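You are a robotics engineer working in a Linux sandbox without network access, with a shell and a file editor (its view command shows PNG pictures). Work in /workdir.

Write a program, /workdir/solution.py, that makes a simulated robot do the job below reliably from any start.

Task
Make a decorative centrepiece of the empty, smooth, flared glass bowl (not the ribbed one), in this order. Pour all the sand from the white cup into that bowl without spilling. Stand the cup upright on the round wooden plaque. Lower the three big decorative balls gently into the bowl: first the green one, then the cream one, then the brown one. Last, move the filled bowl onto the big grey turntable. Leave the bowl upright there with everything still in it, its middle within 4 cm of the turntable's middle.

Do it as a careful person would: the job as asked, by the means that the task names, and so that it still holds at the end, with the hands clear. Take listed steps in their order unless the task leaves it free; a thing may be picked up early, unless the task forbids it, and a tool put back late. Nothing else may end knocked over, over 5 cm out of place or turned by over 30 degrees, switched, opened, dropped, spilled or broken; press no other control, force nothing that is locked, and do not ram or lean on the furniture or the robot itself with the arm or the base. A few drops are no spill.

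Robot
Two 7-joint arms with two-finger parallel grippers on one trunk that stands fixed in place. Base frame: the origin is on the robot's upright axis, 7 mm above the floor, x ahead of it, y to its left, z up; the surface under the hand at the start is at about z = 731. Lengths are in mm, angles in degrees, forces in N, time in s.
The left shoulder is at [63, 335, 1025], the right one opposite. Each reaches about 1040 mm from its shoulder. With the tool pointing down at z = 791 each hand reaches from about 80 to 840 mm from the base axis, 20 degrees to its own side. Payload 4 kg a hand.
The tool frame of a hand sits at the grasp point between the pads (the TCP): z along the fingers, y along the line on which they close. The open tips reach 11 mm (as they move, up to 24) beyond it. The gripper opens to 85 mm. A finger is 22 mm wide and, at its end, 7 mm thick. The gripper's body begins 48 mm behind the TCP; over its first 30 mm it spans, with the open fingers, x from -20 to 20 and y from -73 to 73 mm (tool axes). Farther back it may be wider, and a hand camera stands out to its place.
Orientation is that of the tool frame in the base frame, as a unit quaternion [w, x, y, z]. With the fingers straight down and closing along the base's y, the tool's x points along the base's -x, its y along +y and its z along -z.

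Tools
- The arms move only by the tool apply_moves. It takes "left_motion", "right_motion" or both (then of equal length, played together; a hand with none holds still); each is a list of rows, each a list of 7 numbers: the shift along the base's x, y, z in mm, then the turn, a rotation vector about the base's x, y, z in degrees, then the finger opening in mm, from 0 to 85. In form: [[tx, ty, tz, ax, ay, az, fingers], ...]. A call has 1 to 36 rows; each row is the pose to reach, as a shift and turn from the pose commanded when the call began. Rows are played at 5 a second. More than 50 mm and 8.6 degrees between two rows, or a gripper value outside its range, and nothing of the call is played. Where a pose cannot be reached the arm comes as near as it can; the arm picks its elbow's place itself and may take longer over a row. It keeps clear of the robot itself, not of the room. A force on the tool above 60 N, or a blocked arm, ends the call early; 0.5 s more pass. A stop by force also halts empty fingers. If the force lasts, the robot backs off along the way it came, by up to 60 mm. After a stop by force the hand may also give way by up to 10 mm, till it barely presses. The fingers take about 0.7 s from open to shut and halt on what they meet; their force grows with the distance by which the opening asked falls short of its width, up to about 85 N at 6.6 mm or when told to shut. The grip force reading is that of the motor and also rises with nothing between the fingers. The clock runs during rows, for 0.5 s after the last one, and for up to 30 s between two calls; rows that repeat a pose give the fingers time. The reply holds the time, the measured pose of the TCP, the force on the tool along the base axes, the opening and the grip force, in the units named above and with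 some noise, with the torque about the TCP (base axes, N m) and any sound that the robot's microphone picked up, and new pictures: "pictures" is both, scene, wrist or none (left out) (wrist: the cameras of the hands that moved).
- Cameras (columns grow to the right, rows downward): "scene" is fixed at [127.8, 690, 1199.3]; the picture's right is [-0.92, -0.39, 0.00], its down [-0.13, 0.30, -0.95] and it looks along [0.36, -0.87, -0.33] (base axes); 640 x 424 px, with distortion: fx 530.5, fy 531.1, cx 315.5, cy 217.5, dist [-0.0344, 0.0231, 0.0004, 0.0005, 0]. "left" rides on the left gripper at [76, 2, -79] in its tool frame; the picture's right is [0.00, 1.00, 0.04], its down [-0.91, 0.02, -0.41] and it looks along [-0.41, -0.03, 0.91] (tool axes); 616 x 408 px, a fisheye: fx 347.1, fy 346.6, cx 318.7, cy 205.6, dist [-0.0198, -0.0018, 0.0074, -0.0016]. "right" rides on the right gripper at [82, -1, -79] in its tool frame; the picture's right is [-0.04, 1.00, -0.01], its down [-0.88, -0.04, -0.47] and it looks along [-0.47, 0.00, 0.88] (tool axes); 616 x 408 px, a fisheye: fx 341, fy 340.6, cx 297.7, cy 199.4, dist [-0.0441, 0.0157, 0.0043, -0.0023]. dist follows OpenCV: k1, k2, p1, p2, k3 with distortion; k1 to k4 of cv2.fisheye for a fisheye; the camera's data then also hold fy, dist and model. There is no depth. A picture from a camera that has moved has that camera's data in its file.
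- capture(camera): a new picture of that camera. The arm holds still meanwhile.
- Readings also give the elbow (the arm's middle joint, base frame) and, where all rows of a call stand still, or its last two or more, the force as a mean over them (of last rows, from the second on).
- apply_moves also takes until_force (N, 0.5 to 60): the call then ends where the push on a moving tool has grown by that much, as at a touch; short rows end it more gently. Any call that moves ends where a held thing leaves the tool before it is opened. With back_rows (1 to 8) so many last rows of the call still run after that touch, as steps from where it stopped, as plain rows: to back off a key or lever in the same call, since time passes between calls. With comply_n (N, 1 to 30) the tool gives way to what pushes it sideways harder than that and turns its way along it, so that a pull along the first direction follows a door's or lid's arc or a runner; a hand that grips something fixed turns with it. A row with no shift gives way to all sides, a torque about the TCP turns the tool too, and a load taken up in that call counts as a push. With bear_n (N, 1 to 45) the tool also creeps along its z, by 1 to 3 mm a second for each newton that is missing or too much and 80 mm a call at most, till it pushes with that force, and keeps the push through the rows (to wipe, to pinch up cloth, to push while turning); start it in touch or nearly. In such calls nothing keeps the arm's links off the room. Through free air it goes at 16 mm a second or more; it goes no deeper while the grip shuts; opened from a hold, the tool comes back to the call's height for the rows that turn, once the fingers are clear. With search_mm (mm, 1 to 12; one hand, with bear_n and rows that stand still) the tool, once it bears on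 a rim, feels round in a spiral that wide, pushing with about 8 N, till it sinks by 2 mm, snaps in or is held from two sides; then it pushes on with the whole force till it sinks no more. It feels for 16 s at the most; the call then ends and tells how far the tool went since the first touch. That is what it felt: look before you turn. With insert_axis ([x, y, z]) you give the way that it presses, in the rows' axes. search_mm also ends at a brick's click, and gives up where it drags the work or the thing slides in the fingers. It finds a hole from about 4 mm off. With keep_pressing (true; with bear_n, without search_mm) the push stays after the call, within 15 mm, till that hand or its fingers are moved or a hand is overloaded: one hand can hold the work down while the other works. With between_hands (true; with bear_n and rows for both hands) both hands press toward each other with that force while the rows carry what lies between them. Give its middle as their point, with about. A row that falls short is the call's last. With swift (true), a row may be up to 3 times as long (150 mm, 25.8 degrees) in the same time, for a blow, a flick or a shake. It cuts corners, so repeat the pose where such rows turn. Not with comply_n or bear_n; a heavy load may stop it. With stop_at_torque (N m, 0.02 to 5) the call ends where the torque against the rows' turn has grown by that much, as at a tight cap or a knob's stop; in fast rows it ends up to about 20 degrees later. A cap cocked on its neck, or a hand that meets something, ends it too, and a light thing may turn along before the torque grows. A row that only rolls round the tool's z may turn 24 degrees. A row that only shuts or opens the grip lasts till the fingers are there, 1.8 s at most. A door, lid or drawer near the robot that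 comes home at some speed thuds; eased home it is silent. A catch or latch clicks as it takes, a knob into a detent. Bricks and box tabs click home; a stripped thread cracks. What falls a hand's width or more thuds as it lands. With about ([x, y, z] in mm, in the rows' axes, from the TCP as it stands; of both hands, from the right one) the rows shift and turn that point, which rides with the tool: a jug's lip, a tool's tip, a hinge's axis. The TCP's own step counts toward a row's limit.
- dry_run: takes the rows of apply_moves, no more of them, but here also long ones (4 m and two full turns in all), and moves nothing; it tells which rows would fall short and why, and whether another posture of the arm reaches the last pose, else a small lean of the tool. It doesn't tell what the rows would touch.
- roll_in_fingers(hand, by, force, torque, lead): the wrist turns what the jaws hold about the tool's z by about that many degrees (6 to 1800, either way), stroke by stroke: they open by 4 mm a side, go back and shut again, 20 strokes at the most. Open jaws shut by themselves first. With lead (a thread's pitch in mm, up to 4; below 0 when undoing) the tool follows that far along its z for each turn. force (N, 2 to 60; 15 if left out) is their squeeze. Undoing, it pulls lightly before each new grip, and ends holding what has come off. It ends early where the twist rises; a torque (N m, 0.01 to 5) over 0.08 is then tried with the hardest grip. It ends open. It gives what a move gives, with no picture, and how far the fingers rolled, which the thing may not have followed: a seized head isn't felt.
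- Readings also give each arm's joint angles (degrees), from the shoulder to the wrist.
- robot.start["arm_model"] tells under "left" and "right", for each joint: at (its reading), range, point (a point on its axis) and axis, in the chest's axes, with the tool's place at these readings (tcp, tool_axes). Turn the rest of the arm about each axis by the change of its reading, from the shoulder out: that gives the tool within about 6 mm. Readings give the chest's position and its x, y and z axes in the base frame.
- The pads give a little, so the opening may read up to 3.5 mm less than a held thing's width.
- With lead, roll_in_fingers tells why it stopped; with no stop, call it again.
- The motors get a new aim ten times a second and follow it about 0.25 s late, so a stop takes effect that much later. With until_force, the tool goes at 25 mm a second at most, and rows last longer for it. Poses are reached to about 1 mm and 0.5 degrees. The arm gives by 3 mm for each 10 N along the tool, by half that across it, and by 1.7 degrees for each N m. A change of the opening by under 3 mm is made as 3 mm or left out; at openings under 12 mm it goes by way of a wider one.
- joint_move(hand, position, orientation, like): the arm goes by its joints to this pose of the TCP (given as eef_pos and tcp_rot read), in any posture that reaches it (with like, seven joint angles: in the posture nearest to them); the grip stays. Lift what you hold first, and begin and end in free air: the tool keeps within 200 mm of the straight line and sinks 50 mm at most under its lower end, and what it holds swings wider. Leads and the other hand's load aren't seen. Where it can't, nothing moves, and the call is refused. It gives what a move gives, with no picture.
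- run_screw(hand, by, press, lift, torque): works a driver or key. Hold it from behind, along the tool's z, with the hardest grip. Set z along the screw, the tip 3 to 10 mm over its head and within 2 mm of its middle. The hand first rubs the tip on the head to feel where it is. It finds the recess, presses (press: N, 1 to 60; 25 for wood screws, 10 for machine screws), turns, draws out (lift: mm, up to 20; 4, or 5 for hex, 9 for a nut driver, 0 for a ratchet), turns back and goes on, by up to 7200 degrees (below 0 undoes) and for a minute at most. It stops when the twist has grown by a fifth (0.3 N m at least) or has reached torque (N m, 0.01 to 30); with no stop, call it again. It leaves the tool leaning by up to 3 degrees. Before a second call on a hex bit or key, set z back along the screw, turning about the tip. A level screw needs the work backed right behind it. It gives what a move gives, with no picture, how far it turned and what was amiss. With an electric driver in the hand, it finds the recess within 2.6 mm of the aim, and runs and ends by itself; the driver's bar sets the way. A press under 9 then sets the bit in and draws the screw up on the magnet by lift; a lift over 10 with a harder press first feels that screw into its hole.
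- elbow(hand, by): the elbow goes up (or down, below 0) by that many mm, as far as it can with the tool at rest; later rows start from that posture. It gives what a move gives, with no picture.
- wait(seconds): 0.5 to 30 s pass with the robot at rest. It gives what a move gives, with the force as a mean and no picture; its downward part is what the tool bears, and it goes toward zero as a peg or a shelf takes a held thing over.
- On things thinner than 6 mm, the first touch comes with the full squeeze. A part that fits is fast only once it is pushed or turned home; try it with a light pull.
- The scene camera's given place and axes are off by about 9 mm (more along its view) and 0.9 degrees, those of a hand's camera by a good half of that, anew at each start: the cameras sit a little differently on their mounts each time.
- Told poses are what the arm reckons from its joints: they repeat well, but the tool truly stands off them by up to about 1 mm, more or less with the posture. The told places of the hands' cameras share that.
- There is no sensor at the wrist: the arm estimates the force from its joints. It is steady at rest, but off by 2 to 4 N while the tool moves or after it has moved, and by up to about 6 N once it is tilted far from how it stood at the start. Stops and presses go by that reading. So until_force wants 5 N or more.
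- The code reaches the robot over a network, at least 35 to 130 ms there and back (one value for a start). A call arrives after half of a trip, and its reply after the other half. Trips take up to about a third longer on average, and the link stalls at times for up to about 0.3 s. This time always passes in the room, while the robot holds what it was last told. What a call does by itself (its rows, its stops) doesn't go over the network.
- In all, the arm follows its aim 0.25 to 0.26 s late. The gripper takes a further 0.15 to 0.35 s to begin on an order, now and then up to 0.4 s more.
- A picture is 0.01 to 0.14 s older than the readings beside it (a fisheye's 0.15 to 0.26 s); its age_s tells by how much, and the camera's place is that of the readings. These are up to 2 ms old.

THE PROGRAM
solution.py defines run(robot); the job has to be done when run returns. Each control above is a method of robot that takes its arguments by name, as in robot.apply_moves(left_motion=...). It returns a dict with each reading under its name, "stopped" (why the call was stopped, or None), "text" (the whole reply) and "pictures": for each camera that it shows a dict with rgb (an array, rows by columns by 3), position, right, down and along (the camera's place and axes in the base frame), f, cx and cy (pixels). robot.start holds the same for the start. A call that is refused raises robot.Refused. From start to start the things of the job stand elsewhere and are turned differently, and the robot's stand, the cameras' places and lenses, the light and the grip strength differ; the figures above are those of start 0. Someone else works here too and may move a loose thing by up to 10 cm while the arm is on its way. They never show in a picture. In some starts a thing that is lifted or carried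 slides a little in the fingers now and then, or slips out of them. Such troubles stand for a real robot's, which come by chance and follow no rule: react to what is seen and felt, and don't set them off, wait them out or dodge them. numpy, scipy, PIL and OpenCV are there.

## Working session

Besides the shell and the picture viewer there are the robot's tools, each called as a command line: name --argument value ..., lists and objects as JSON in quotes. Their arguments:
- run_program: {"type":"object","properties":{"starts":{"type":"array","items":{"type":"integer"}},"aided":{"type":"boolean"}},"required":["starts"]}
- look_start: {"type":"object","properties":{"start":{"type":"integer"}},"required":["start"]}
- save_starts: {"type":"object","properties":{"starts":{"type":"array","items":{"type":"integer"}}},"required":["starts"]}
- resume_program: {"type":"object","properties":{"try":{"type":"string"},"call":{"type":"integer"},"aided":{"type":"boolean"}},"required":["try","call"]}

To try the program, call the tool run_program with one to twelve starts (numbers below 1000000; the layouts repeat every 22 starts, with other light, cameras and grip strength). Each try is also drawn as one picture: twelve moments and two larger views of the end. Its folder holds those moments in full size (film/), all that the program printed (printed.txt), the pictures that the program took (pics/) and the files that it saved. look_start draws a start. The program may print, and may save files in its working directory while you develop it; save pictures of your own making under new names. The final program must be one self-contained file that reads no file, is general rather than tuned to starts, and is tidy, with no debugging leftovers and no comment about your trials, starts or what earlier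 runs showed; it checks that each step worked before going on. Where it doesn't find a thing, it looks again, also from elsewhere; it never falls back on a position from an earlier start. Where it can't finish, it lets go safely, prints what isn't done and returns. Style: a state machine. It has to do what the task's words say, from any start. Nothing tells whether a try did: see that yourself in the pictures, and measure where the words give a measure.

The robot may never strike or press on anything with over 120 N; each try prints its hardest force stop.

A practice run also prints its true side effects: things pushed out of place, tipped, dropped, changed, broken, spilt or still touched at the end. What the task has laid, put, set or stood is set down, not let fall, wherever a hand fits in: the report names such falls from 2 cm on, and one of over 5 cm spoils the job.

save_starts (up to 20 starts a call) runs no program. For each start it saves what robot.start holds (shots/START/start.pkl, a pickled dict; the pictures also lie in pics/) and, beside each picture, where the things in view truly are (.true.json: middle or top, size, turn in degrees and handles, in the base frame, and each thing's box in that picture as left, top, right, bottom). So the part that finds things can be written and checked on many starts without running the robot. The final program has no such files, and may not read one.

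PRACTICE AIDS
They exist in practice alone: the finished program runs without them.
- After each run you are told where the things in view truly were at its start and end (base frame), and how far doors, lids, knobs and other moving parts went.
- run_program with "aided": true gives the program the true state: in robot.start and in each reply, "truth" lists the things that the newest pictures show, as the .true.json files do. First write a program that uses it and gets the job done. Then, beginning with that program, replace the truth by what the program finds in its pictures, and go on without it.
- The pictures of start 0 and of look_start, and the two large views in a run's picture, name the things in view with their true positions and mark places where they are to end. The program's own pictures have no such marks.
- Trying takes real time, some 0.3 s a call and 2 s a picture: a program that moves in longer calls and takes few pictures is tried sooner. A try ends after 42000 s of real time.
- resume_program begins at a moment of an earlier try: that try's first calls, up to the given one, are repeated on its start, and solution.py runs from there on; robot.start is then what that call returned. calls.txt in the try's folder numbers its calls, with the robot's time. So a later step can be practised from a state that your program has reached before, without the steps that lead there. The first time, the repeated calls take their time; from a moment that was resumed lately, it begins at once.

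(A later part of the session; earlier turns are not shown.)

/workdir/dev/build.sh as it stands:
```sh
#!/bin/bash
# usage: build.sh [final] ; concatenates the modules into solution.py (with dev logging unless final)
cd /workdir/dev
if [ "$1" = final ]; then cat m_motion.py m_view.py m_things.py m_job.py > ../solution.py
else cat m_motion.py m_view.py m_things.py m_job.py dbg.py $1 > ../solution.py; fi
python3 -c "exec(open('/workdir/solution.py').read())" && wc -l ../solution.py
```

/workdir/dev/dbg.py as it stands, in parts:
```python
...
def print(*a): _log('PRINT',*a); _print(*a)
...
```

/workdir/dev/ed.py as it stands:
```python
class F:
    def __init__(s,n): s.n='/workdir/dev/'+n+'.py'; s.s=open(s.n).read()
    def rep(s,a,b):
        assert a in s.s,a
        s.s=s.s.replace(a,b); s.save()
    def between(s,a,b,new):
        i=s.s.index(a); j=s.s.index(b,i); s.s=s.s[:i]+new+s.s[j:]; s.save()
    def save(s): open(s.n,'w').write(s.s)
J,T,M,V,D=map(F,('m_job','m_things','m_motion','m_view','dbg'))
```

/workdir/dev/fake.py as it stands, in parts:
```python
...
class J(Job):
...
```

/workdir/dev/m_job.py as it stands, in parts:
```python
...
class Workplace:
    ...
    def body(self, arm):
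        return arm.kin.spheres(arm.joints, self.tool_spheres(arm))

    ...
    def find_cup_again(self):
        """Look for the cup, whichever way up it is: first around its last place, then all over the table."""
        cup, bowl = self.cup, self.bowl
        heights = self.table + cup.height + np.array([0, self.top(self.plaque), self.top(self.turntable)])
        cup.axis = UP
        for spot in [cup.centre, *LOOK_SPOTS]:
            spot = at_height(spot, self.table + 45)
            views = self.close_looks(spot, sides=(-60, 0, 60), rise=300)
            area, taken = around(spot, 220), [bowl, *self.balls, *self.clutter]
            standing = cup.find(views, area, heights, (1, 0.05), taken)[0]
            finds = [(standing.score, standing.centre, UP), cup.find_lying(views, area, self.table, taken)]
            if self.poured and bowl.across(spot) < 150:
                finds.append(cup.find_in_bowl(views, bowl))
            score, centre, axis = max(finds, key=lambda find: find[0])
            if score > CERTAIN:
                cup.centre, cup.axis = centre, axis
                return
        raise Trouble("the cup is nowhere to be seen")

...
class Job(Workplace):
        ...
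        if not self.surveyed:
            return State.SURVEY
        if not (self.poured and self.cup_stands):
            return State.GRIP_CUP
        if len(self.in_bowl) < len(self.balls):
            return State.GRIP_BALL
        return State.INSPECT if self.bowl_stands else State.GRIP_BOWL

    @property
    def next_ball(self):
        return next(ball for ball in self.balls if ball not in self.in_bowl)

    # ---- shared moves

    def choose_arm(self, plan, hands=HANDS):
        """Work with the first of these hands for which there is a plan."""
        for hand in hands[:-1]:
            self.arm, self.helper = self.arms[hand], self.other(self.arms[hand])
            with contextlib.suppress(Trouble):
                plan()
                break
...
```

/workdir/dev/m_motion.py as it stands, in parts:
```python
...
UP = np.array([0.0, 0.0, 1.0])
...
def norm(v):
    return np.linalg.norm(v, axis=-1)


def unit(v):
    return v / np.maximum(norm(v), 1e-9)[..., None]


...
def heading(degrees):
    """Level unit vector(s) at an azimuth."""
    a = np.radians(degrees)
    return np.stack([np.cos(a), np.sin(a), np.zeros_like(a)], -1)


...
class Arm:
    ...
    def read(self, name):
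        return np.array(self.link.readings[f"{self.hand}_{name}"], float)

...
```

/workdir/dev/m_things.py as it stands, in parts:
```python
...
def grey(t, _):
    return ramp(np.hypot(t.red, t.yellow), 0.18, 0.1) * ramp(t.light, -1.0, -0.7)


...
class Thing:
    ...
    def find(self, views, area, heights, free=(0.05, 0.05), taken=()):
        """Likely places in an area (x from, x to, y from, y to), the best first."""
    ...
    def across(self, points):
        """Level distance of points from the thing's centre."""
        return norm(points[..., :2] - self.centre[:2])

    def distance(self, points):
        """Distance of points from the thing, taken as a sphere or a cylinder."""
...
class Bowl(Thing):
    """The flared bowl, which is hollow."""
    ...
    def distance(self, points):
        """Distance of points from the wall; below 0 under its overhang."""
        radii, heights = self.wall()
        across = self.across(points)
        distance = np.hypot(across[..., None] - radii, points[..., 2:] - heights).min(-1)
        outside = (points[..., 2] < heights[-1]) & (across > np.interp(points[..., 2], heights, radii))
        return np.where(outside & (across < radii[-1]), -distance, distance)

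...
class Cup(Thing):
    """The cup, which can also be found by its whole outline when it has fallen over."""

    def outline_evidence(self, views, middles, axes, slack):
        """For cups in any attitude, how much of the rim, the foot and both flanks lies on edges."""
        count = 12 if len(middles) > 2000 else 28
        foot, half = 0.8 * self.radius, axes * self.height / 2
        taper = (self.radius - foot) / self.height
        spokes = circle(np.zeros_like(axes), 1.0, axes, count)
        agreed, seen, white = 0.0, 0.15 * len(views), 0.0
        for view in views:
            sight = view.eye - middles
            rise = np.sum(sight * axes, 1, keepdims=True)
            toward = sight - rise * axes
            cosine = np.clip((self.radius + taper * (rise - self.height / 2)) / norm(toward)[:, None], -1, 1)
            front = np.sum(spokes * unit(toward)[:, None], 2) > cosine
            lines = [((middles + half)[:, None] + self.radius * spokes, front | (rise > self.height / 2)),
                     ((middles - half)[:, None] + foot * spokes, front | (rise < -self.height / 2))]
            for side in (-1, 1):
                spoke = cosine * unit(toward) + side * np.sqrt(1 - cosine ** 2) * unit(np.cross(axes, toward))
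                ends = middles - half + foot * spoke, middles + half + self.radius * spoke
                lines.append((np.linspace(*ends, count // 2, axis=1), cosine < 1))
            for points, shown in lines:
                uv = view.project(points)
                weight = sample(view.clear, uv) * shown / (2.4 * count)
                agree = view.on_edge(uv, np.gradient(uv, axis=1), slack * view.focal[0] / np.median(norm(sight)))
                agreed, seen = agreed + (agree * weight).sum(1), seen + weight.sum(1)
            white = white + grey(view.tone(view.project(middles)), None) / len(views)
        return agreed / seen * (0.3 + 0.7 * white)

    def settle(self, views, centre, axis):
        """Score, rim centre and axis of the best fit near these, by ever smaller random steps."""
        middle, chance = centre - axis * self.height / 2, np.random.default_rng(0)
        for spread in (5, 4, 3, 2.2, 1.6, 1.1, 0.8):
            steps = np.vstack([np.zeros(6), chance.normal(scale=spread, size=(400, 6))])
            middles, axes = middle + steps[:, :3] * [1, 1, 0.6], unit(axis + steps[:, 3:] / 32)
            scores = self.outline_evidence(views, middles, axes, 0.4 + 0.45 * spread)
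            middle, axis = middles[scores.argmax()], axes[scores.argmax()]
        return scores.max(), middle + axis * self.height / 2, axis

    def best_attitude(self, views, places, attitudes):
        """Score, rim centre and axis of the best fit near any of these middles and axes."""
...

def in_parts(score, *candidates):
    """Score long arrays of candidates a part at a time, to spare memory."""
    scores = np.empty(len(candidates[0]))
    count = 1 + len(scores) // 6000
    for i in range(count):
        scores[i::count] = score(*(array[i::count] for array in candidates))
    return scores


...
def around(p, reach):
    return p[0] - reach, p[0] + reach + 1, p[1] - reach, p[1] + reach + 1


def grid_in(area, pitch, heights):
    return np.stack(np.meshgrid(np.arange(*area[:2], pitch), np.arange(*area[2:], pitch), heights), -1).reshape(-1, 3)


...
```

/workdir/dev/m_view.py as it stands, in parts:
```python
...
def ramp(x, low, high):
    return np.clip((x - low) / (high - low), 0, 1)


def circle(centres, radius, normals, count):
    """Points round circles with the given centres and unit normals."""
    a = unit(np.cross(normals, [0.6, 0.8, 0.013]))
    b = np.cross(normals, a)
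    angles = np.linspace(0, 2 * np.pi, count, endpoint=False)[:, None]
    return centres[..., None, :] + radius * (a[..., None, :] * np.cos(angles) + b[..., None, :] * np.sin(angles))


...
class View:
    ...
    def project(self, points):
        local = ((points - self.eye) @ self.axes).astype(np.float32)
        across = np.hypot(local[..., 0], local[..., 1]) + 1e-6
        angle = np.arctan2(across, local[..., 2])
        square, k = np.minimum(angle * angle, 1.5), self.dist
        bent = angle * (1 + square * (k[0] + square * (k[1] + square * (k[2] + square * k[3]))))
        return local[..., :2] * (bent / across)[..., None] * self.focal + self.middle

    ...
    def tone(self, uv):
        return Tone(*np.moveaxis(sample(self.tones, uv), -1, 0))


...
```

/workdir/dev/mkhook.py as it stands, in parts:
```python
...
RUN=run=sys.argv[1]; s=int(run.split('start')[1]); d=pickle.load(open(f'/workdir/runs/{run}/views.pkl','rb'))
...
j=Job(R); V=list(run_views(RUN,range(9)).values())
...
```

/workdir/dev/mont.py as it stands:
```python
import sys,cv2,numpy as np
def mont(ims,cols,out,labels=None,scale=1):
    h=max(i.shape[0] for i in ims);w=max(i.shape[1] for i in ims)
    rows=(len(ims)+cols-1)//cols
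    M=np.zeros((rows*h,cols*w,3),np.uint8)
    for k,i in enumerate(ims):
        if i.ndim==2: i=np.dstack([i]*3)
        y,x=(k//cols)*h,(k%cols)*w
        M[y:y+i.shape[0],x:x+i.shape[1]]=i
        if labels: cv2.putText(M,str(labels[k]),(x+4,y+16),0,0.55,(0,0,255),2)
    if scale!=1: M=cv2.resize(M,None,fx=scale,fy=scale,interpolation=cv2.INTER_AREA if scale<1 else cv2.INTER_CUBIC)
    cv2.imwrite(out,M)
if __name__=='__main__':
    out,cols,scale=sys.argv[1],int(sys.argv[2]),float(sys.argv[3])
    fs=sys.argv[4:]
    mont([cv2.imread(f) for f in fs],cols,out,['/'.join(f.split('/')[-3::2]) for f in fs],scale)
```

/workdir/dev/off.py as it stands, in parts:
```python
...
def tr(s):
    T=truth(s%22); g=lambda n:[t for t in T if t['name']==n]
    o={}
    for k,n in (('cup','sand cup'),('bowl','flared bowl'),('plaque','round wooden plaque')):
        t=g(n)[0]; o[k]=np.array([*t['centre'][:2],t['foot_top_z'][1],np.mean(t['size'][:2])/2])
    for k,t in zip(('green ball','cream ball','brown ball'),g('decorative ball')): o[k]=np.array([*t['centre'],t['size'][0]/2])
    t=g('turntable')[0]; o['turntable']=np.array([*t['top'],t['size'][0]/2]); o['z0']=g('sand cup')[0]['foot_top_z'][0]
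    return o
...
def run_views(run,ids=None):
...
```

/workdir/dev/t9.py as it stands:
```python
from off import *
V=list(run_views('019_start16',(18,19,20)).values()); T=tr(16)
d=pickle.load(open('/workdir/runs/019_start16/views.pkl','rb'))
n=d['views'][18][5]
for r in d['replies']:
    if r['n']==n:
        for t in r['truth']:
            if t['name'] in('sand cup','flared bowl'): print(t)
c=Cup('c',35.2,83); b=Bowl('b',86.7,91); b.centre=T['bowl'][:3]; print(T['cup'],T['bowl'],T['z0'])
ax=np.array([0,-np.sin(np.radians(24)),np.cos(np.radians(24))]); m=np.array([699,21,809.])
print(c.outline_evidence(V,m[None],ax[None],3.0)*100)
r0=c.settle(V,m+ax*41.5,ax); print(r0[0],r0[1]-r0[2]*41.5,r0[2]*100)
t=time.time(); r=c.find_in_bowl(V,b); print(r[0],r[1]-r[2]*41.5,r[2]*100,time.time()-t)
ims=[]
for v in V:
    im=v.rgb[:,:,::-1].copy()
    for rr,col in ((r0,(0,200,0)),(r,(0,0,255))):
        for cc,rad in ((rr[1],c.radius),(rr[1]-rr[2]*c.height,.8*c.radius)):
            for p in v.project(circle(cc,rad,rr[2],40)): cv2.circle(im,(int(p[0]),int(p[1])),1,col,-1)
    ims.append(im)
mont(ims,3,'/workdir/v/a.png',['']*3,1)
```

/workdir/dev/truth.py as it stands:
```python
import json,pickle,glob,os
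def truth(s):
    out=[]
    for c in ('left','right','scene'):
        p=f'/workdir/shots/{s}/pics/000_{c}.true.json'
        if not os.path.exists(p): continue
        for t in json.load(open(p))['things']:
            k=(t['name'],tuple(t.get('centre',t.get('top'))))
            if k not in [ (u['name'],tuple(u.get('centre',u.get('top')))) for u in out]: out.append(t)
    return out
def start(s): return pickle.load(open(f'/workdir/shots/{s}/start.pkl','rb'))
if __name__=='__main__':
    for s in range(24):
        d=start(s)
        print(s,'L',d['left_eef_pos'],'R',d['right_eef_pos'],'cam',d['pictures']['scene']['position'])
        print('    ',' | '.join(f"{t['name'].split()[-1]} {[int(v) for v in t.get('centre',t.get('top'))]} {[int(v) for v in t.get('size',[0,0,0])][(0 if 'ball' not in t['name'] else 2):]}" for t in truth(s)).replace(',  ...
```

View /workdir/v/a.png

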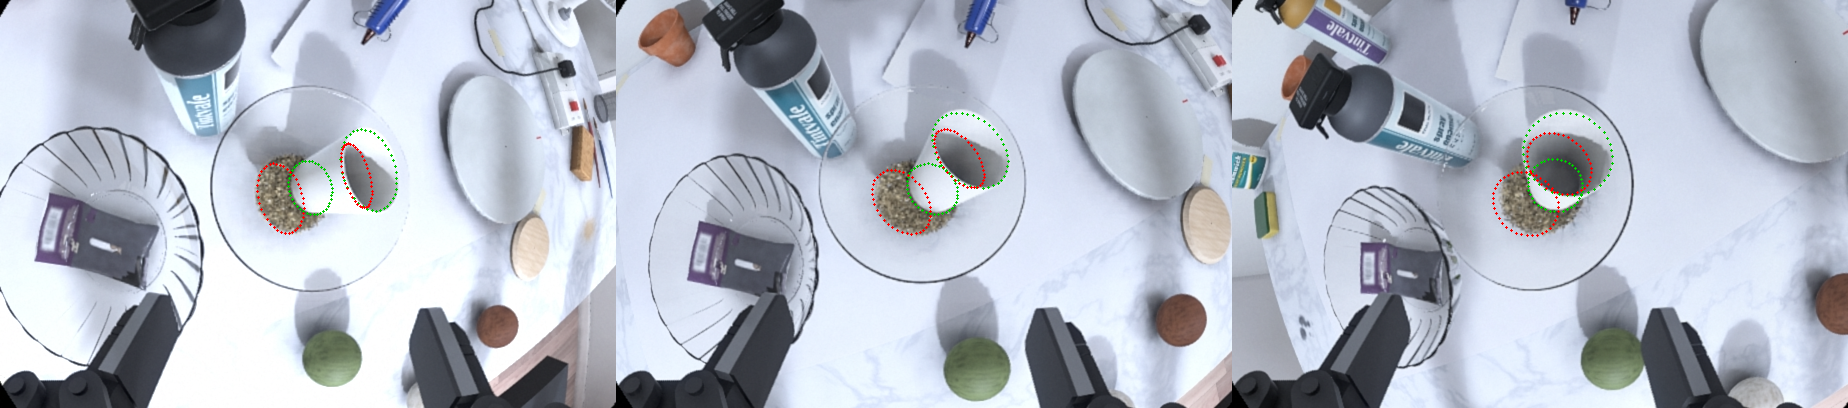

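```bash
cd /workdir/dev && cat t8.py && python3 - <<'E'
from ed import *
T.rep("""            white = white + grey(view.tone(view.project(middles)), None) / len(views)
""","""            body = view.tone(view.project(np.linspace(middles - 0.8 * half, middles + 0.8 * half, 3, axis=1)))
            white = white + grey(body._replace(light=body.light + [0.4, 0, 0.7]), None).min(1) / len(views)
""")
E
python3 t9.py | tail -3; python3 t8.py
```

```text
from off import *
def case(run,ids,full):
    s=int(run.split('start')[1]); V=list(run_views(run,ids).values()); T=tr(s); sc=T['green ball'][3]/33
    c=Cup('c',35.7,83,sand if full else sand_or_grey,colour_depth=1.5*full); c.rescale(sc); c.radius=T['cup'][3]*0.965; c.height=T['cup'][2]-T['z0']
    taken=[]
    for k in ('bowl','green ball','cream ball','brown ball'):
        t=Thing(k,T[k][3],T[k][2]-T['z0'],ball='ball' in k); t.centre=T[k][:3]; taken.append(t)
    rb=Thing('r',104*sc,85*sc); rb.centre=T['bowl'][:3]+[0,206*sc,-5]; taken.append(rb)
    v=V[len(V)//2]; d=v.axes@unit(np.array([0,-.08,1])); mid=v.eye+d*(T['z0']+45-v.eye[2])/d[2]
    area=around(mid,220); t=time.time()
    st=c.find(V,area,T['z0']+c.height+np.array([0,12,26])*sc,(1,.05),taken)[0]
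    so=c.outline_evidence(V,(st.centre-UP*c.height/2)[None],UP[None],0.8)[0]
    ly=c.find_lying(V,area,T['z0'],taken)
    print(run,ids,'mid',mid[:2].round(),f'stand {st.score:.2f} outline {so:.2f}',st.centre.round(),f'lying {ly[0]:.2f}',ly[1].round(),(ly[2]*10).round(),f'{time.time()-t:.0f}s')
for a in eval(sys.argv[1]): case(*a)
[36.7]
0.5292764643828074 [697.   21.2 806.8] [  1.7 -40.1  91.6]
0.5436455607414246 [699.9 -10.1 823.4] [-6.1 26.6 96.2] 1.9841320514678955Traceback (most recent call last):
  File "/workdir/dev/t8.py", line 15, in <module>
    for a in eval(sys.argv[1]): case(*a)
                  ~~~~~~~~^^^
IndexError: list index out of range
```

```bash
cd /workdir/dev && python3 - <<'E'
from ed import *
T.between("    def settle(self, views, centre, axis):","def in_parts(",'''    def best_attitude(self, views, places, attitudes, solids):
        """Score, rim centre and axis of the best fit near any of these middles and axes that cuts no solid thing."""

        def scores(middles, axes, slack):
            half = axes * self.height / 2
            rings = np.hstack([circle(middles + half, self.radius, axes, 8), circle(middles - half, self.foot, axes, 8)])
            room = np.min([thing.distance(rings).min(1) for thing in solids], axis=0)
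            return self.outline_evidence(views, middles, axes, slack) * ramp(room, -8 - 2 * slack, -2 * slack)

        def settled(middle, axis):
            chance = np.random.default_rng(0)
            for spread in (5, 4, 3, 2.2, 1.6, 1.1, 0.8):
                steps = np.vstack([np.zeros(6), chance.normal(scale=spread, size=(400, 6))])
                middles, axes = middle + steps[:, :3] * [1, 1, 0.6], unit(axis + steps[:, 3:] / 32)
                score = scores(middles, axes, 0.4 + 0.45 * spread)
                middle, axis = middles[score.argmax()], axes[score.argmax()]
            return score.max(), middle + axis * self.height / 2, axis

        grid = np.repeat(places, len(attitudes), 0), np.tile(attitudes, (len(places), 1))
        rough, finds = in_parts(lambda *part: scores(*part, 3.0), *grid), []
        for _ in range(12):
            middle, axis = (array[rough.argmax()] for array in grid)
            rough[(norm(grid[0] - middle) < 20) & (grid[1] @ axis > 0.85)] = -1
            finds.append(settled(middle, axis))
        return max(finds, key=lambda find: find[0])

    def find_lying(self, views, area, table, taken):
        """The cup on its side, on the table or on something low."""
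        places = grid_in(area, 8.0, table + np.array([36, 52]))
        for other in taken:
            places = places[other.across(places) > other.radius + 15]
        return self.best_attitude(views, places, heading(np.arange(0, 360, 15)), taken)

    def find_in_bowl(self, views, bowl):
        places = grid_in(around(bowl.centre, 48), 8.0, bowl.centre[2] + np.arange(-36, 0, 8))
        attitudes = [circle(np.cos(tilt) * UP, np.sin(tilt), UP, 1 + int(22 * np.sin(tilt)))
                     for tilt in np.radians(np.arange(0, 181, 15))]
        return self.best_attitude(views, places[bowl.distance(places) > 20], np.vstack(attitudes), [bowl])


''')
T.rep('''    def outline_evidence(self''','''    @property
    def foot(self):
        return 0.8 * self.radius

    def outline_evidence(self''')
T.rep("foot, half = 0.8 * self.radius, axes","foot, half = self.foot, axes")
s=open('t9.py').read().replace("r0=c.settle(V,m+ax*41.5,ax);","r0=c.best_attitude(V,m[None],ax[None],[b]);")
open('t9.py','w').write(s)
E
grep -n "settle" m_*.py dbg.py; python3 t9.py | tail -3; grep -h "dropped v\|find white cup" /workdir/runs/01[78]*/log.txt | cut -c1-200 | head -20; ls /workdir/runs | grep -E "^01[5-9]"
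```

```text
m_things.py:297:        def settled(middle, axis):
m_things.py:311:            finds.append(settled(middle, axis))
[36.7]
0.5292764643828074 [697.   21.2 806.8] [  1.7 -40.1  91.6]
0.538875005642573 [697.7  21.9 808.5] [  0.6 -38.9  92.1] 3.1230428218841553
[12 188s]    find white cup v [0, 1, 2] 0.28@0 0.24@217 0.23@228 0.23@241 [ 568.  -273.8  895.3] r 37.7 err [-42.    3.2   7.3] truetilt 83
[12 188s]    dropped v [0, 1, 2] 0.65 [ 608.6 -276.6  841.5] [ 30.7 -47.6   6.7] err [ -1.4   0.4 -46.5] truetilt 83
[23 213s]    find white cup v [5] 0.75@0 0.37@22 0.33@65 0.30@67 [ 632.2 -315.6  846.9] r 37.7 err [ 22.2 -38.6 -41.1] truetilt 83
[26 216s]    find white cup v [6] 0.64@0 0.46@22 0.41@135 0.37@127 [ 633.6 -316.9  847. ] r 37.8 err [ 23.6 -39.9 -41. ] truetilt 83
[29 221s]    find white cup v [7] 0.66@0 0.66@6 0.58@5 0.43@24 [ 634.3 -317.7  847.1] r 37.7 err [ 24.3 -40.7 -40.9] truetilt 83
[57 266s]    find white cup v [13, 14] 0.79@0 0.34@15 [ 430.2 -293.   912.2] r 37.8 err [ 0.2 -1.   2.2]
[215 534s]    find white cup v [56, 57] 0.82@0 0.37@18 [ 428.9 -293.8  913.3] r 37.7 err [-1.1 -1.8  3.3]
[12 191s]    find white cup v [0, 1, 2] 0.22@0 0.22@245 0.22@234 0.22@33 [ 526.6 -232.9  895.4] r 37.7 err [-41.4 -15.9  10.4] truetilt 84
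[12 191s]    dropped v [0, 1, 2] 0.70 [ 567.5 -216.5  839.3] [ 53.6 -18.2   6.8] err [ -0.5   0.5 -45.7] truetilt 84
[23 216s]    find white cup v [5] 0.64@0 0.37@139 0.34@13 0.22@132 [ 607.2 -232.7  844.8] r 37.7 err [ 39.2 -15.7 -40.2] truetilt 84
[26 219s]    find white cup v [6] 0.62@0 0.58@9 0.42@5 0.30@146 [ 608.  -233.2  844.9] r 37.7 err [ 40.  -16.2 -40.1] truetilt 84
[29 224s]    find white cup v [7] 0.44@0 0.40@11 0.40@58 0.39@71 [ 599.3 -228.4  845. ] r 37.7 err [ 31.3 -11.4 -40. ] truetilt 84
[33 229s]    find white cup v [8] 0.64@0 0.42@12 0.37@140 0.32@152 [ 607.8 -232.4  845. ] r 37.7 err [ 39.8 -15.4 -40. ] truetilt 84
[36 232s]    find white cup v [9] 0.59@0 0.52@9 0.40@9 0.29@77 [ 608.4 -232.9  845.1] r 37.7 err [ 40.4 -15.9 -39.9] truetilt 84
[39 238s]    find white cup v [10] 0.46@0 0.44@2 0.41@16 0.39@43 [ 592.7 -213.2  845.1] r 37.7 err [ 24.7   3.8 -39.9] truetilt 84
[68 307s]    find white cup v [14, 15, 16] 0.33@0 0.30@20 0.29@31 0.28@25 [ 588.5 -237.4  910.4] r 37.7 err [142.5 114.6  -0.6] truetilt 84
[68 307s]    dropped v [14, 15, 16] 0.68 [ 444.3 -352.9  853.4] [ 11.4 -55.6   4.7] err [ -1.7  -0.9 -57.6] truetilt 84
[78 331s]    find white cup v [19] 0.73@0 0.29@66 0.29@15 0.28@66 [ 455.4 -395.3  857.2] r 37.7 err [  9.4 -43.3 -53.8] truetilt 84
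[81 334s]    find white cup v [20] 0.74@0 0.52@15 0.44@33 0.42@22 [ 452.7 -396.9  857.3] r 37.7 err [  6.7 -44.9 -53.7] truetilt 84
[84 339s]    find white cup v [21] 0.66@0 0.55@24 0.49@33 0.47@32 [ 453.6 -398.2  857.4] r 37.7 err [  7.6 -46.2 -53.6] truetilt 84
015_start3
016_start3
017_start3
018_start3
019_start1
019_start10
019_start13
019_start14
019_start15
019_start16
019_start19
019_start21
019_start22
019_start25
019_start26
019_start8
```

```bash
cd /workdir/dev && python3 t8.py "[('017_start3',(0,1,2),0),('018_start3',(0,1,2),0),('018_start3',(14,15,16),0),('019_start16',(18,19,20),0)]"; sed -n 55,72p /workdir/runs/019_start16/calls.txt | cut -c1-160; grep -n "STATE\|!\|TRUE" /workdir/runs/019_start16/log.txt | cut -c1-220 | head -20; cat /workdir/runs/019_start16/printed.txt | tail -8 | cut -c1-300
```

```text
017_start3 (0, 1, 2) mid [ 414. -272.] stand 0.31 outline 0.18 [ 574. -272.  894.] lying 0.65 [ 632. -314.  848.] [ 5. -8.  1.] 4s
018_start3 (0, 1, 2) mid [ 413. -272.] stand 0.22 outline 0.34 [ 546. -228.  907.] lying 0.70 [ 608. -232.  847.] [ 9. -3.  1.] 4s
018_start3 (14, 15, 16) mid [ 388. -303.] stand 0.33 outline 0.00 [ 590. -235.  910.] lying 0.69 [ 454. -397.  857.] [  2. -10.   1.] 4s
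019_start16 (18, 19, 20) mid [706.  38.] stand 0.36 outline 0.10 [486. -35. 853.] lying 0.43 [ 753. -205.  775.] [ 7. -6. -5.] 3s
55 141.8 s wait
56 142.0 s capture
57 145.8 s apply_moves
58 147.1 s wait
59 147.2 s capture
60 154.1 s apply_moves
61 156.2 s wait
62 160.2 s apply_moves
63 163.3 s wait
64 168.7 s apply_moves
65 170.8 s wait
66 172.6 s apply_moves
67 177.3 s joint_move
68 182.3 s joint_move
69 183.4 s wait
70 183.6 s capture
71 185.7 s joint_move
72 186.8 s wait
1:[0 0s] STATE survey
12:[35 103s] STATE grip_cup
27:[48 129s] STATE pour
38:[64 169s]   ! apply_moves ['stopped in row 23 (left hand): the held thing left the tool'] [694.3  39.4 929.6] [-2.2  1.7 -2.7] 65.3
39:[64 169s] TRUE slid white cup apply_moves [-83.6 -37.5  39.7] tilt 24 op 65.3 0.2
41:[64 169s] STATE recover
46:[88 211s] STATE grip_cup
75:[112 253s] STATE recover
80:[135 294s] STATE grip_cup
85:[139 302s] STATE recover
90:[162 354s] STATE grip_cup
102:[175 376s] TRUE moved decorative ball apply_moves [347. -88. 776.] by 52 tcp [357. -15. 807.]
104:[177 379s] STATE recover
109:[202 436s] STATE grip_cup
132:[222 475s] STATE give_up
POUR: stopped in row 23 (left hand): the held thing left the tool; the commanded pose is now the measured one
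GRIP_CUP: the white cup does not stay in its place
GRIP_CUP: the white cup is not to be seen where it was
GRIP_CUP: the white cup is not in the fingers
GRIP_CUP: the white cup does not stay in its place
Not done: pour the sand into the bowl; stand the cup on the plaque; lower the green ball into the bowl; lower the cream ball into the bowl; lower the brown ball into the bowl; move the bowl onto the turntable
```

```bash
cd /workdir/dev && python3 - <<'E'
from ed import *
T.rep("def best_attitude(self, views, places, attitudes, solids):","def best_attitude(self, views, places, attitudes, table, solids):")
T.rep("room = np.min([thing.distance(rings).min(1) for thing in solids], axis=0)","room = np.min([rings[..., 2] - table, *(thing.distance(rings) for thing in solids)], axis=(0, 2))")
T.rep("heading(np.arange(0, 360, 15)), taken)","heading(np.arange(0, 360, 15)), table, taken)")
T.rep("def find_in_bowl(self, views, bowl):","def find_in_bowl(self, views, table, bowl):")
T.rep("np.vstack(attitudes), [bowl])","np.vstack(attitudes), table, [bowl])")
J.rep("cup.find_in_bowl(views, bowl)","cup.find_in_bowl(views, self.table, bowl)")
E
python3 mkhook.py 019_start16 "self.poured=True; self.cup.colour,self.cup.colour_depth=sand_or_grey,0; self.arm.fingers=self.arm.opening; self.hold=Hold(self.cup,np.array([22,0,-8.]),UP,self.arm.pose); return State.RECOVER" && ./build.sh hook.py && (timeout 550 python3 fake.py 0 'range(22)' 0 q)
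```

```text
Traceback (most recent call last):
  File "/workdir/dev/m_motion.py", line 296, in call
    reply = getattr(self.robot, name)(**arguments)
            ~~~~~~~^^^^^^^^^^^^^^^^^^
AttributeError: type object 'R' has no attribute 'joint_move'

During handling of the above exception, another exception occurred:

Traceback (most recent call last):
  File "/workdir/dev/mkhook.py", line 9, in <module>
    j.survey_views=lambda:V; j.measure()
                             ~~~~~~~~~^^
  File "/workdir/dev/m_job.py", line 287, in measure
    thing.centre, thing.radius = self.search(thing, views, [self.table + thing.height], free)[1:]
                                 ~~~~~~~~~~~^^^^^^^^^^^^^^^^^^^^^^^^^^^^^^^^^^^^^^^^^^^^^^^^^
  File "/workdir/dev/m_job.py", line 264, in search
    near = self.close_looks(spot, rise=200 if thing.ball and self.clutter else 290)
  File "/workdir/dev/m_job.py", line 183, in close_looks
    return [self.look_from(self.arm, target, [(back + side * k, distance, rise + more) for more in (0, 60, 130)
            ~~~~~~~~~~~~~~^^^^^^^^^^^^^^^^^^^^^^^^^^^^^^^^^^^^^^^^^^^^^^^^^^^^^^^^^^^^^^^^^^^^^^^^^^^^^^^^^^^^^
  File "/workdir/dev/m_job.py", line 176, in look_from
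    self.travel(arm, pose, q)
    ~~~~~~~~~~~^^^^^^^^^^^^^^
  File "/workdir/dev/m_job.py", line 126, in travel
    arm.jump(pose, q)
    ~~~~~~~~^^^^^^^^^
  File "/workdir/dev/m_motion.py", line 275, in jump
    reply = self.link.call("joint_move", hand=self.hand, position=pose[0].tolist(),
  File "/workdir/dev/m_motion.py", line 297, in call
    except self.robot.Refused as refusal:
           ^^^^^^^^^^^^^^^^^^
AttributeError: type object 'R' has no attribute 'Refused'
```

resume_program --try "019_start16" --call 64 --aided true

```text
start 16: the program ran to its end; ended at 802 s after 305 calls; force stops 0; side effects: sand cup was dropped, not set down; picture: runs/020_start16/film.png
truly, at the start (base frame, mm): sand cup middle [463.0, 268.0, 785.0], turned -7.0 degrees; flared bowl middle [697.0, 50.0, 789.0], turned -90.0 degrees; round wooden plaque middle [508.0, -320.0, 749.0], turned 59.0 degrees; decorative ball middle [511.0, 67.0, 776.0], turned 67.0 degrees; decorative ball middle [379.0, -47.0, 776.0], turned 159.0 degrees; decorative ball middle [433.0, -182.0, 776.0], turned 72.0 degrees; turntable top [687.0, -272.0, 770.0], turned -90.0 degrees; black can trigger middle [798.0, 152.0, 938.0], turned to -0.0 degrees (shut 0.0, open 17.0); ribbed bowl middle [694.0, 256.0, 786.0], turned -90.0 degrees
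truly, at the end (base frame, mm): sand cup middle [699.0, 21.0, 809.0], turned 33.0 degrees; flared bowl middle [697.0, 50.0, 789.0], turned -90.0 degrees; round wooden plaque middle [508.0, -320.0, 749.0], turned 59.0 degrees; decorative ball middle [511.0, 67.0, 776.0], turned 67.0 degrees; decorative ball middle [379.0, -47.0, 776.0], turned 159.0 degrees; decorative ball middle [433.0, -182.0, 776.0], turned 72.0 degrees; turntable top [687.0, -272.0, 770.0], turned -90.0 degrees; art brush middle [595.0, -723.0, 748.0], turned 10.0 degrees; sanding block middle [631.0, -569.0, 758.0], turned -35.0 degrees; art brush middle [643.0, -668.0, 748.0], turned -2.0 degrees
truly, parts that move: black can trigger turns from 0 (shut) to 17 (open) degrees: -0 at the start, -0 to -0 on the way, -0 at the end; turntable plate turns from 0 (shut) to 360 (open) degrees: 0 at the start, 0 to 0 on the way, 0 at the end; outlet switch turns from -14 (shut) to 14 (open) degrees: 14 at the start, 14 to 14 on the way, 14 at the end; loaded glue stick slides from 0 (shut) to 97 (open) mm: 29.1 at the start, 29.1 to 29.1 on the way, 29.1 at the end; gold can trigger turns from 0 (shut) to 17 (open) degrees: -0 at the start, -0 to -0 on the way, -0 at the end; wire stand turns from 0 (shut) to 60 (open) degrees: -0 at the start, -0 to -0 on the way, -0 at the end; glue gun trigger turns from 0 (shut) to 18 (open) degrees: -0 at the start, -0 to -0 on the way, -0 at the end
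SURVEY: the white cup is nowhere to be seen
SURVEY: the white cup is nowhere to be seen
SURVEY: the white cup is nowhere to be seen
SURVEY: the white cup is nowhere to be seen
SURVEY: the white cup is nowhere to be seen
Not done: pour the sand into the bowl; stand the cup on the plaque; lower the green ball into the bowl; lower the cream ball into the bowl; lower the brown ball into the bowl; move the bowl onto the turntable
```

```bash
cd /workdir/dev && sed -n 1,12p /workdir/runs/019_start16/log.txt | cut -c1-170; python3 - <<'E'
s=open('/workdir/dev/mkhook.py').read()
s=s.replace("j.survey_views=lambda:V;","""nxt=[9]
def cl(*a,**k):
    W=list(run_views(RUN,range(nxt[0],nxt[0]+2)).values()); nxt[0]+=2
    for v in W: v.mount=j.mounts[v.hand]
    return W
j.close_looks=cl
j.survey_views=lambda:V;""")
open('/workdir/dev/mkhook.py','w').write(s)
E
python3 mkhook.py 019_start16 "self.poured=True; self.cup.colour,self.cup.colour_depth=sand_or_grey,0; self.arm.fingers=self.arm.opening; self.hold=Hold(self.cup,np.array([22,0,-8.]),UP,self.arm.pose); return State.RECOVER" && ./build.sh hook.py
```

```text
[0 0s] STATE survey
[29 69s]    find green ball v [0, 1, 2, 3, 4, 5, 6, 7, 8] 0.82@0 0.40@24 0.25@20 [510.9  67.2 778.3] r 32.7 err [-0.1  0.2  2.3]
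[29 69s]    find brown ball v [0, 1, 2, 3, 4, 5, 6, 7, 8] 0.82@0 0.82@0 0.59@16 0.33@415 [ 432.7 -181.6  778. ] r 32.6 err [-0.3  0.4  2. ]
[29 69s]    find turntable v [0, 1, 2, 3, 4, 5, 6, 7, 8] 0.66@0 0.39@19 0.37@16 0.33@255 [ 686.  -271.4  768.2] r 115.2 err [-1.   0.6 -1.8]
[29 69s]    find flared bowl v [0, 1, 2, 3, 4, 5, 6, 7, 8] 0.62@0 0.30@190 0.28@211 0.25@19 [696.   51.  837.8] r 86.2 err [-1.   1.   2.8]
[29 69s]    find ribbed bowl v [0, 1, 2, 3, 4, 5, 6, 7, 8] 0.60@0 0.37@12 0.25@918 0.23@21 [693.1 256.4 830.8] r 103.5 err [-0.9  0.4  1.8]
[29 69s]    find wooden plaque v [0, 1, 2, 3, 4, 5, 6, 7, 8] 0.76@0 [ 510.3 -320.5  750.3] r 58.7 err [ 2.3 -0.5  1.3]
[29 69s]    find white cup v [0, 1, 2, 3, 4, 5, 6, 7, 8] 0.75@0 [462.8 268.2 829.8] r 35.1 err [-0.2  0.2  3.8]
[29 69s]    find cream ball v [0, 1, 2, 3, 4, 5, 6, 7, 8] 0.30@0 0.17@596 0.17@557 0.16@489 [378.5 -45.9 778.7] r 32.8 err [-0.5  1.1  2.7]
[35 103s]    find cream ball v [9, 10] 0.71@0 [379.2 -44.9 777.9] r 32.8 err [0.2 2.1 1.9]
[35 103s]   table 745.1 {'left': array([ 6.4, -0.5,  8.8, -0.1, -0.6,  0.2]), 'right': array([1.8, 0.4, 3.4, 0.1, 0.1, 0.3])} [('spray can', array([800. , 125. , 967.5]),
[35 103s] STATE grip_cup
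1946 ../solution.py
```

resume_program --try "019_start16" --call 64 --aided true

```text
start 16: the program ran to its end; ended at 616 s after 211 calls; force stops 0; side effects: sand cup was dropped, not set down; picture: runs/021_start16/film.png
truly, at the start (base frame, mm): sand cup middle [463.0, 268.0, 785.0], turned -7.0 degrees; flared bowl middle [697.0, 50.0, 789.0], turned -90.0 degrees; round wooden plaque middle [508.0, -320.0, 749.0], turned 59.0 degrees; decorative ball middle [511.0, 67.0, 776.0], turned 67.0 degrees; decorative ball middle [379.0, -47.0, 776.0], turned 159.0 degrees; decorative ball middle [433.0, -182.0, 776.0], turned 72.0 degrees; turntable top [687.0, -272.0, 770.0], turned -90.0 degrees; black can trigger middle [798.0, 152.0, 938.0], turned to -0.0 degrees (shut 0.0, open 17.0); ribbed bowl middle [694.0, 256.0, 786.0], turned -90.0 degrees
truly, at the end (base frame, mm): sand cup middle [699.0, 22.0, 810.0], turned 33.0 degrees; flared bowl middle [696.0, 51.0, 789.0], turned -90.0 degrees; round wooden plaque middle [508.0, -320.0, 749.0], turned 59.0 degrees; decorative ball middle [511.0, 67.0, 776.0], turned 67.0 degrees; decorative ball middle [379.0, -47.0, 776.0], turned 159.0 degrees; decorative ball middle [433.0, -182.0, 776.0], turned 72.0 degrees; turntable top [687.0, -272.0, 770.0], turned -90.0 degrees
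truly, parts that move: black can trigger turns from 0 (shut) to 17 (open) degrees: -0 at the start, -0 to -0 on the way, -0 at the end; wire stand turns from 0 (shut) to 60 (open) degrees: -0 at the start, -0 to -0 on the way, -0 at the end; glue gun trigger turns from 0 (shut) to 18 (open) degrees: -0 at the start, -0 to -0 on the way, -0 at the end; loaded glue stick slides from 0 (shut) to 97 (open) mm: 29.1 at the start, 29.1 to 29.1 on the way, 29.1 at the end; gold can trigger turns from 0 (shut) to 17 (open) degrees: -0 at the start, -0 to -0 on the way, -0 at the end; turntable plate turns from 0 (shut) to 360 (open) degrees: 0 at the start, 0 to 0 on the way, 0 at the end; outlet switch turns from -14 (shut) to 14 (open) degrees: 14 at the start, 14 to 14 on the way, 14 at the end; desk fan vanes turns from 0 (shut) to 180 (open) degrees: 0 at the start, 0 to 0 on the way, 0 at the end
GRIP_CUP: the white cup does not stay in its place
GRIP_CUP: the white cup is not to be seen where it was
GRIP_CUP: the white cup is not in the fingers
GRIP_CUP: there is no clear way to grip the cup
RECOVER: the cup is nowhere to be seen
Not done: stand the cup on the plaque; lower the green ball into the bowl; lower the cream ball into the bowl; lower the brown ball into the bowl; move the bowl onto the turntable
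```

```bash
cd /workdir/dev && head -70 /workdir/runs/021_start16/log.txt | cut -c1-190
```

```text
[0 169s] STATE recover
[2 172s] TRUE moved sand cup apply_moves [698.  22. 811.] by 102 tcp [694.  40. 930.]
[12 190s]    find white cup v [0, 1, 2] 0.33@0 0.29@15 0.28@301 0.23@416 [491.6 -31.3 855.1] r 35.1 err [-207.4  -53.3  -11.9] truetilt 20
[12 190s]    dropped v [0, 1, 2] 0.44 [ 721.6 -176.4  796. ] [ 42.9 -29.6 -23. ] err [  22.6 -198.4  -71. ] truetilt 20
[12 190s]    dropped v [0, 1, 2] 0.43 [696.8  33.9 819.7] [-8.5  0.5 56.4] err [ -2.2  11.9 -47.3] truetilt 20
[21 213s]    find white cup v [3, 4, 5] 0.48@0 0.47@18 0.39@13 0.38@37 [ 572.4 -172.2  829.8] r 35.1 err [-126.6 -194.2  -37.2] truetilt 20
[21 213s]    dropped v [3, 4, 5] 0.51 [ 598.3 -209.5  802.9] [-8.3 41.3 38.4] err [-100.7 -231.5  -64.1] truetilt 20
[27 229s]    find wooden plaque v [6, 7] 0.78@0 0.68@8 0.56@8 0.40@13 [ 507.4 -320.   750.1] r 58.5 err [-0.6  0.   1.1]
[27 229s] STATE grip_cup
[27 229s]   plan grip the cup margin 22 clear 57 qend [  46.   62.    0.   24.    3.   82. -136.] 0.0s
[28 231s]   plan grip the cup margin 22 clear 57 qend [  46.   62.    0.   24.    3.   82. -136.] 0.0s
[31 239s]    find white cup v [8] 0.41@0 0.35@11 0.29@182 0.19@80 [486.6 -72.8 831.4] r 35.1 err [-212.4  -94.8  -35.6] truetilt 20
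[31 239s]   sight white cup 0.41 moved 149.6 err [-212.4  -94.8  -35.6] truetilt 20
[31 239s]   plan grip the cup margin 16 clear 51 qend [  49.   52.   -0.   43.   10.   93. -148.] 0.0s
[34 242s]    find white cup v [9] 0.46@0 0.39@17 0.35@15 0.33@21 [ 594.4 -204.   831.4] r 35.1 err [-104.6 -226.   -35.6] truetilt 20
[34 242s]   sight white cup 0.46 moved 169.8 err [-104.6 -226.   -35.6] truetilt 20
[34 242s]   plan grip the cup margin 28 clear 46 qend [  49.   59.   -0.   30.   10.   73. -133.] 0.0s
[37 246s]    find white cup v [10] 0.36@0 0.27@84 0.23@148 0.20@21 [482.8 -81.6 831.4] r 35.1 err [-216.2 -103.6  -35.6] truetilt 20
[37 246s]   sight white cup 0.36 moved 165.7 err [-216.2 -103.6  -35.6] truetilt 20
[37 246s]   plan grip the cup margin 15 clear 43 qend [  50.   53.   -0.   42.   10.   93. -149.] 0.0s
[40 250s]    find white cup v [11] 0.53@0 0.53@18 0.42@16 0.32@146 [ 579.6 -213.6  831.4] r 35.2 err [-119.4 -235.6  -35.6] truetilt 20
[40 250s]   sight white cup 0.53 moved 163.7 err [-119.4 -235.6  -35.6] truetilt 20
[40 250s]   plan grip the cup margin 31 clear 52 qend [  51.   58.   -0.   33.   11.   71. -134.] 0.0s
[43 254s]    find white cup v [12] 0.43@0 0.29@13 0.26@49 0.24@81 [477.8 -86.1 831.4] r 35.2 err [-221.2 -108.1  -35.6] truetilt 20
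[43 254s]   sight white cup 0.43 moved 163.1 err [-221.2 -108.1  -35.6] truetilt 20
[43 254s] PRINT GRIP_CUP: the white cup does not stay in its place
[43 254s] STATE recover
[54 275s]    find white cup v [13, 14, 15] 0.25@0 0.24@333 0.21@304 0.20@317 [ 288.  -106.3  829.5] r 35.1 err [-411.  -128.3  -37.5] truetilt 20
[54 275s]    dropped v [13, 14, 15] 0.41 [ 597.3 -278.1  786.2] [ 3.  52.9 21. ] err [-101.7 -300.1  -80.8] truetilt 20
[63 294s]    find white cup v [16, 17, 18] 0.44@0 0.43@17 0.43@25 0.41@20 [ 568.5 -156.9  842.2] r 35.1 err [-130.5 -178.9  -24.8] truetilt 20
[63 294s]    dropped v [16, 17, 18] 0.54 [ 598.1 -214.   802.5] [-13.8  35.6  42.3] err [-100.9 -236.   -64.5] truetilt 20
[69 310s]    find wooden plaque v [19, 20] 0.78@0 0.64@10 0.48@11 0.40@11 [ 507.4 -320.   749.8] r 58.5 err [-0.6 -0.   0.8]
[69 310s] STATE grip_cup
[69 310s]   plan grip the cup margin 29 clear 49 qend [  52.   60.   -0.   31.   20.   76. -139.] 0.0s
[70 312s]   plan grip the cup margin 29 clear 49 qend [  52.   60.   -0.   31.   20.   76. -139.] 0.0s
[73 320s]    find white cup v [21] 0.40@0 0.32@14 0.32@189 0.26@15 [ 521.9 -262.   834. ] r 35.1 err [-177.1 -284.   -33. ] truetilt 20
[73 320s]   sight white cup 0.40 moved 99.5 err [-177.1 -284.   -33. ] truetilt 20
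[73 320s]   plan grip the cup margin 24 clear 48 qend [  62.   63.   -0.   27.   26.   78. -143.] 0.0s
[76 323s]    find white cup v [22] 0.28@0 0.27@81 0.26@197 0.26@164 [ 437.6 -337.8  834. ] r 35.2 err [-261.4 -359.8  -33. ] truetilt 20
[76 323s]   sight white cup NONE
[76 323s] PRINT GRIP_CUP: the white cup is not to be seen where it was
[76 323s] STATE recover
[87 343s]    find white cup v [23, 24, 25] 0.46@0 0.44@25 0.35@12 0.32@37 [ 726.7 -344.3  856.7] r 35.2 err [  27.7 -366.3  -10.3] truetilt 20
[87 343s]    dropped v [23, 24, 25] 0.34 [ 612.9 -257.1  785.5] [ 50.1 -17.8  20.5] err [ -86.1 -279.1  -81.5] truetilt 20
[96 363s]    find white cup v [26, 27, 28] 0.46@0 0.45@16 0.42@35 0.40@20 [ 573.2 -166.4  830.8] r 35.1 err [-125.8 -188.4  -36.2] truetilt 20
[96 363s]    dropped v [26, 27, 28] 0.50 [ 597.5 -217.2  799.8] [-5.5 44.9 34.6] err [-101.5 -239.2  -67.2] truetilt 20
[102 378s]    find wooden plaque v [29, 30] 0.79@0 0.67@9 0.53@11 0.35@12 [ 507.6 -320.3  749.3] r 58.5 err [-0.4 -0.3  0.3]
[102 378s] STATE grip_cup
[102 378s]   plan grip the cup margin 21 clear 44 qend [  55.   64.   -0.   23.   25.   83. -135.] 0.0s
[103 380s]   plan grip the cup margin 21 clear 44 qend [  55.   64.   -0.   23.   25.   83. -135.] 0.0s
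[106 388s]    find white cup v [31] 0.34@0 0.29@26 0.27@276 0.17@47 [683.1 -55.2 825.5] r 35.1 err [-15.9 -77.2 -41.5] truetilt 20
[106 388s]   sight white cup 0.34 moved 156.7 err [-15.9 -77.2 -41.5] truetilt 20
[106 388s]   plan grip the cup margin 36 clear 34 qend [  41.   57.   -0.   38.   22.   72. -127.] 0.0s
[109 391s]    find white cup v [32] 0.38@0 0.31@168 0.30@70 0.29@202 [ 729.8 -169.2  825.5] r 35.1 err [  30.8 -191.2  -41.5] truetilt 20
[109 391s]   sight white cup 0.38 moved 123.2 err [  30.8 -191.2  -41.5] truetilt 20
[109 391s]   plan grip the cup margin 33 clear 20 qend [  39.   60.   -1.   35.    8.   52. -109.] 0.0s
[112 395s]    find white cup v [33] 0.34@0 0.31@208 0.29@27 0.28@217 [ 836.1 -285.7  825.5] r 35.1 err [ 137.1 -307.7  -41.5] truetilt 20
[112 395s]   sight white cup 0.24 moved 1.5 err [  31.8 -192.4  -41.5] truetilt 20
[112 395s]    find turntable v [33] 0.67@0 0.50@18 0.44@14 0.41@31 [ 685.4 -271.6  768.2] r 115.2 err [-1.6  0.4 -1.8]
[112 395s]   sight turntable 0.67 moved 0.6 err [-1.6  0.4 -1.8]
[115 398s]    find white cup v [34] 0.42@0 0.40@28 0.35@152 0.32@19 [ 803.3 -298.8  825.5] r 35.1 err [ 104.3 -320.8  -41.5] truetilt 20
[115 398s]   sight white cup 0.35 moved 2.4 err [  30.6 -190.3  -41.5] truetilt 20
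[118 404s]    find white cup v [35] 0.49@0 0.38@17 0.25@17 0.15@116 [ 726.4 -166.   825.5] r 35.1 err [  27.4 -188.   -41.5] truetilt 20
[118 404s]   sight white cup 0.49 moved 3.9 err [  27.4 -188.   -41.5] truetilt 20
[123 411s] PRINT GRIP_CUP: the white cup is not in the fingers
[123 411s] STATE recover
[136 435s]    find white cup v [36, 37, 38] 0.28@0 0.27@91 0.26@116 0.26@93 [ 737.2 -371.6  828.9] r 35.2 err [  38.2 -393.6  -38.1] truetilt 20
[136 435s]    dropped v [36, 37, 38] 0.49 [ 840.6 -379.2  794.7] [48.2 -7.5 29.4] err [ 141.6 -401.2  -72.3] truetilt 20
[142 450s]    find wooden plaque v [39, 40] 0.79@0 0.62@10 0.43@12 0.35@12 [ 507.4 -320.2  749.5] r 58.5 err [-0.6 -0.2  0.5]
[142 450s] STATE grip_cup
```

```bash
cd /workdir/dev && cat > t9.py <<'E'
from off import *
def draw(V,c,rs):
    ims=[]
    for v in V:
        im=v.rgb[:,:,::-1].copy()
        for rr,col in zip(rs,((0,200,0),(0,0,255),(255,0,0))):
            for cc,rad in ((rr[1],c.radius),(rr[1]-rr[2]*c.height,c.foot)):
                for p in v.project(circle(cc,rad,rr[2],30)): cv2.circle(im,(int(p[0]),int(p[1])),1,col,-1)
        ims.append(im)
    return ims
if __name__=='__main__':
    T=tr(16); c=Cup('c',35.1,83); c.height=84.7; b=Bowl('b',86.7,91); b.centre=np.array([696,51,837.8]); b.height=92.7
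    V=list(run_views('021_start16',(0,1,2)).values())
    ax=np.array([0,-np.sin(np.radians(20)),np.cos(np.radians(20))]); m=np.array([699,22,811.])
    r0=c.best_attitude(V,m[None],ax[None],745,[b]); print(r0[0],r0[1]-r0[2]*41.5,r0[2]*100)
    t=time.time(); r=c.find_in_bowl(V,745,b); print(r[0],r[1]-r[2]*41.5,r[2]*100,time.time()-t)
    ims=draw(V,c,[r0,r])
    V=list(run_views('021_start16',(3,4,5)).values()); a=unit(np.array([-8.3,41.3,38.4]))
    ims+=draw(V,c,[(0,np.array([572.4,-172.2,829.8]),UP),(0,np.array([598.3,-209.5,802.9])+a*42.3,a)])
    mont(ims,3,'/workdir/v/a.png',['']*6,1)
E
python3 t9.py
```

```text
0.41889326061482157 [700.7  32.7 813.8] [-16.  -51.7  84.1]
0.427188580433243 [696.6  33.9 820.5] [-14.9   0.9  98.9] 4.182398319244385
```

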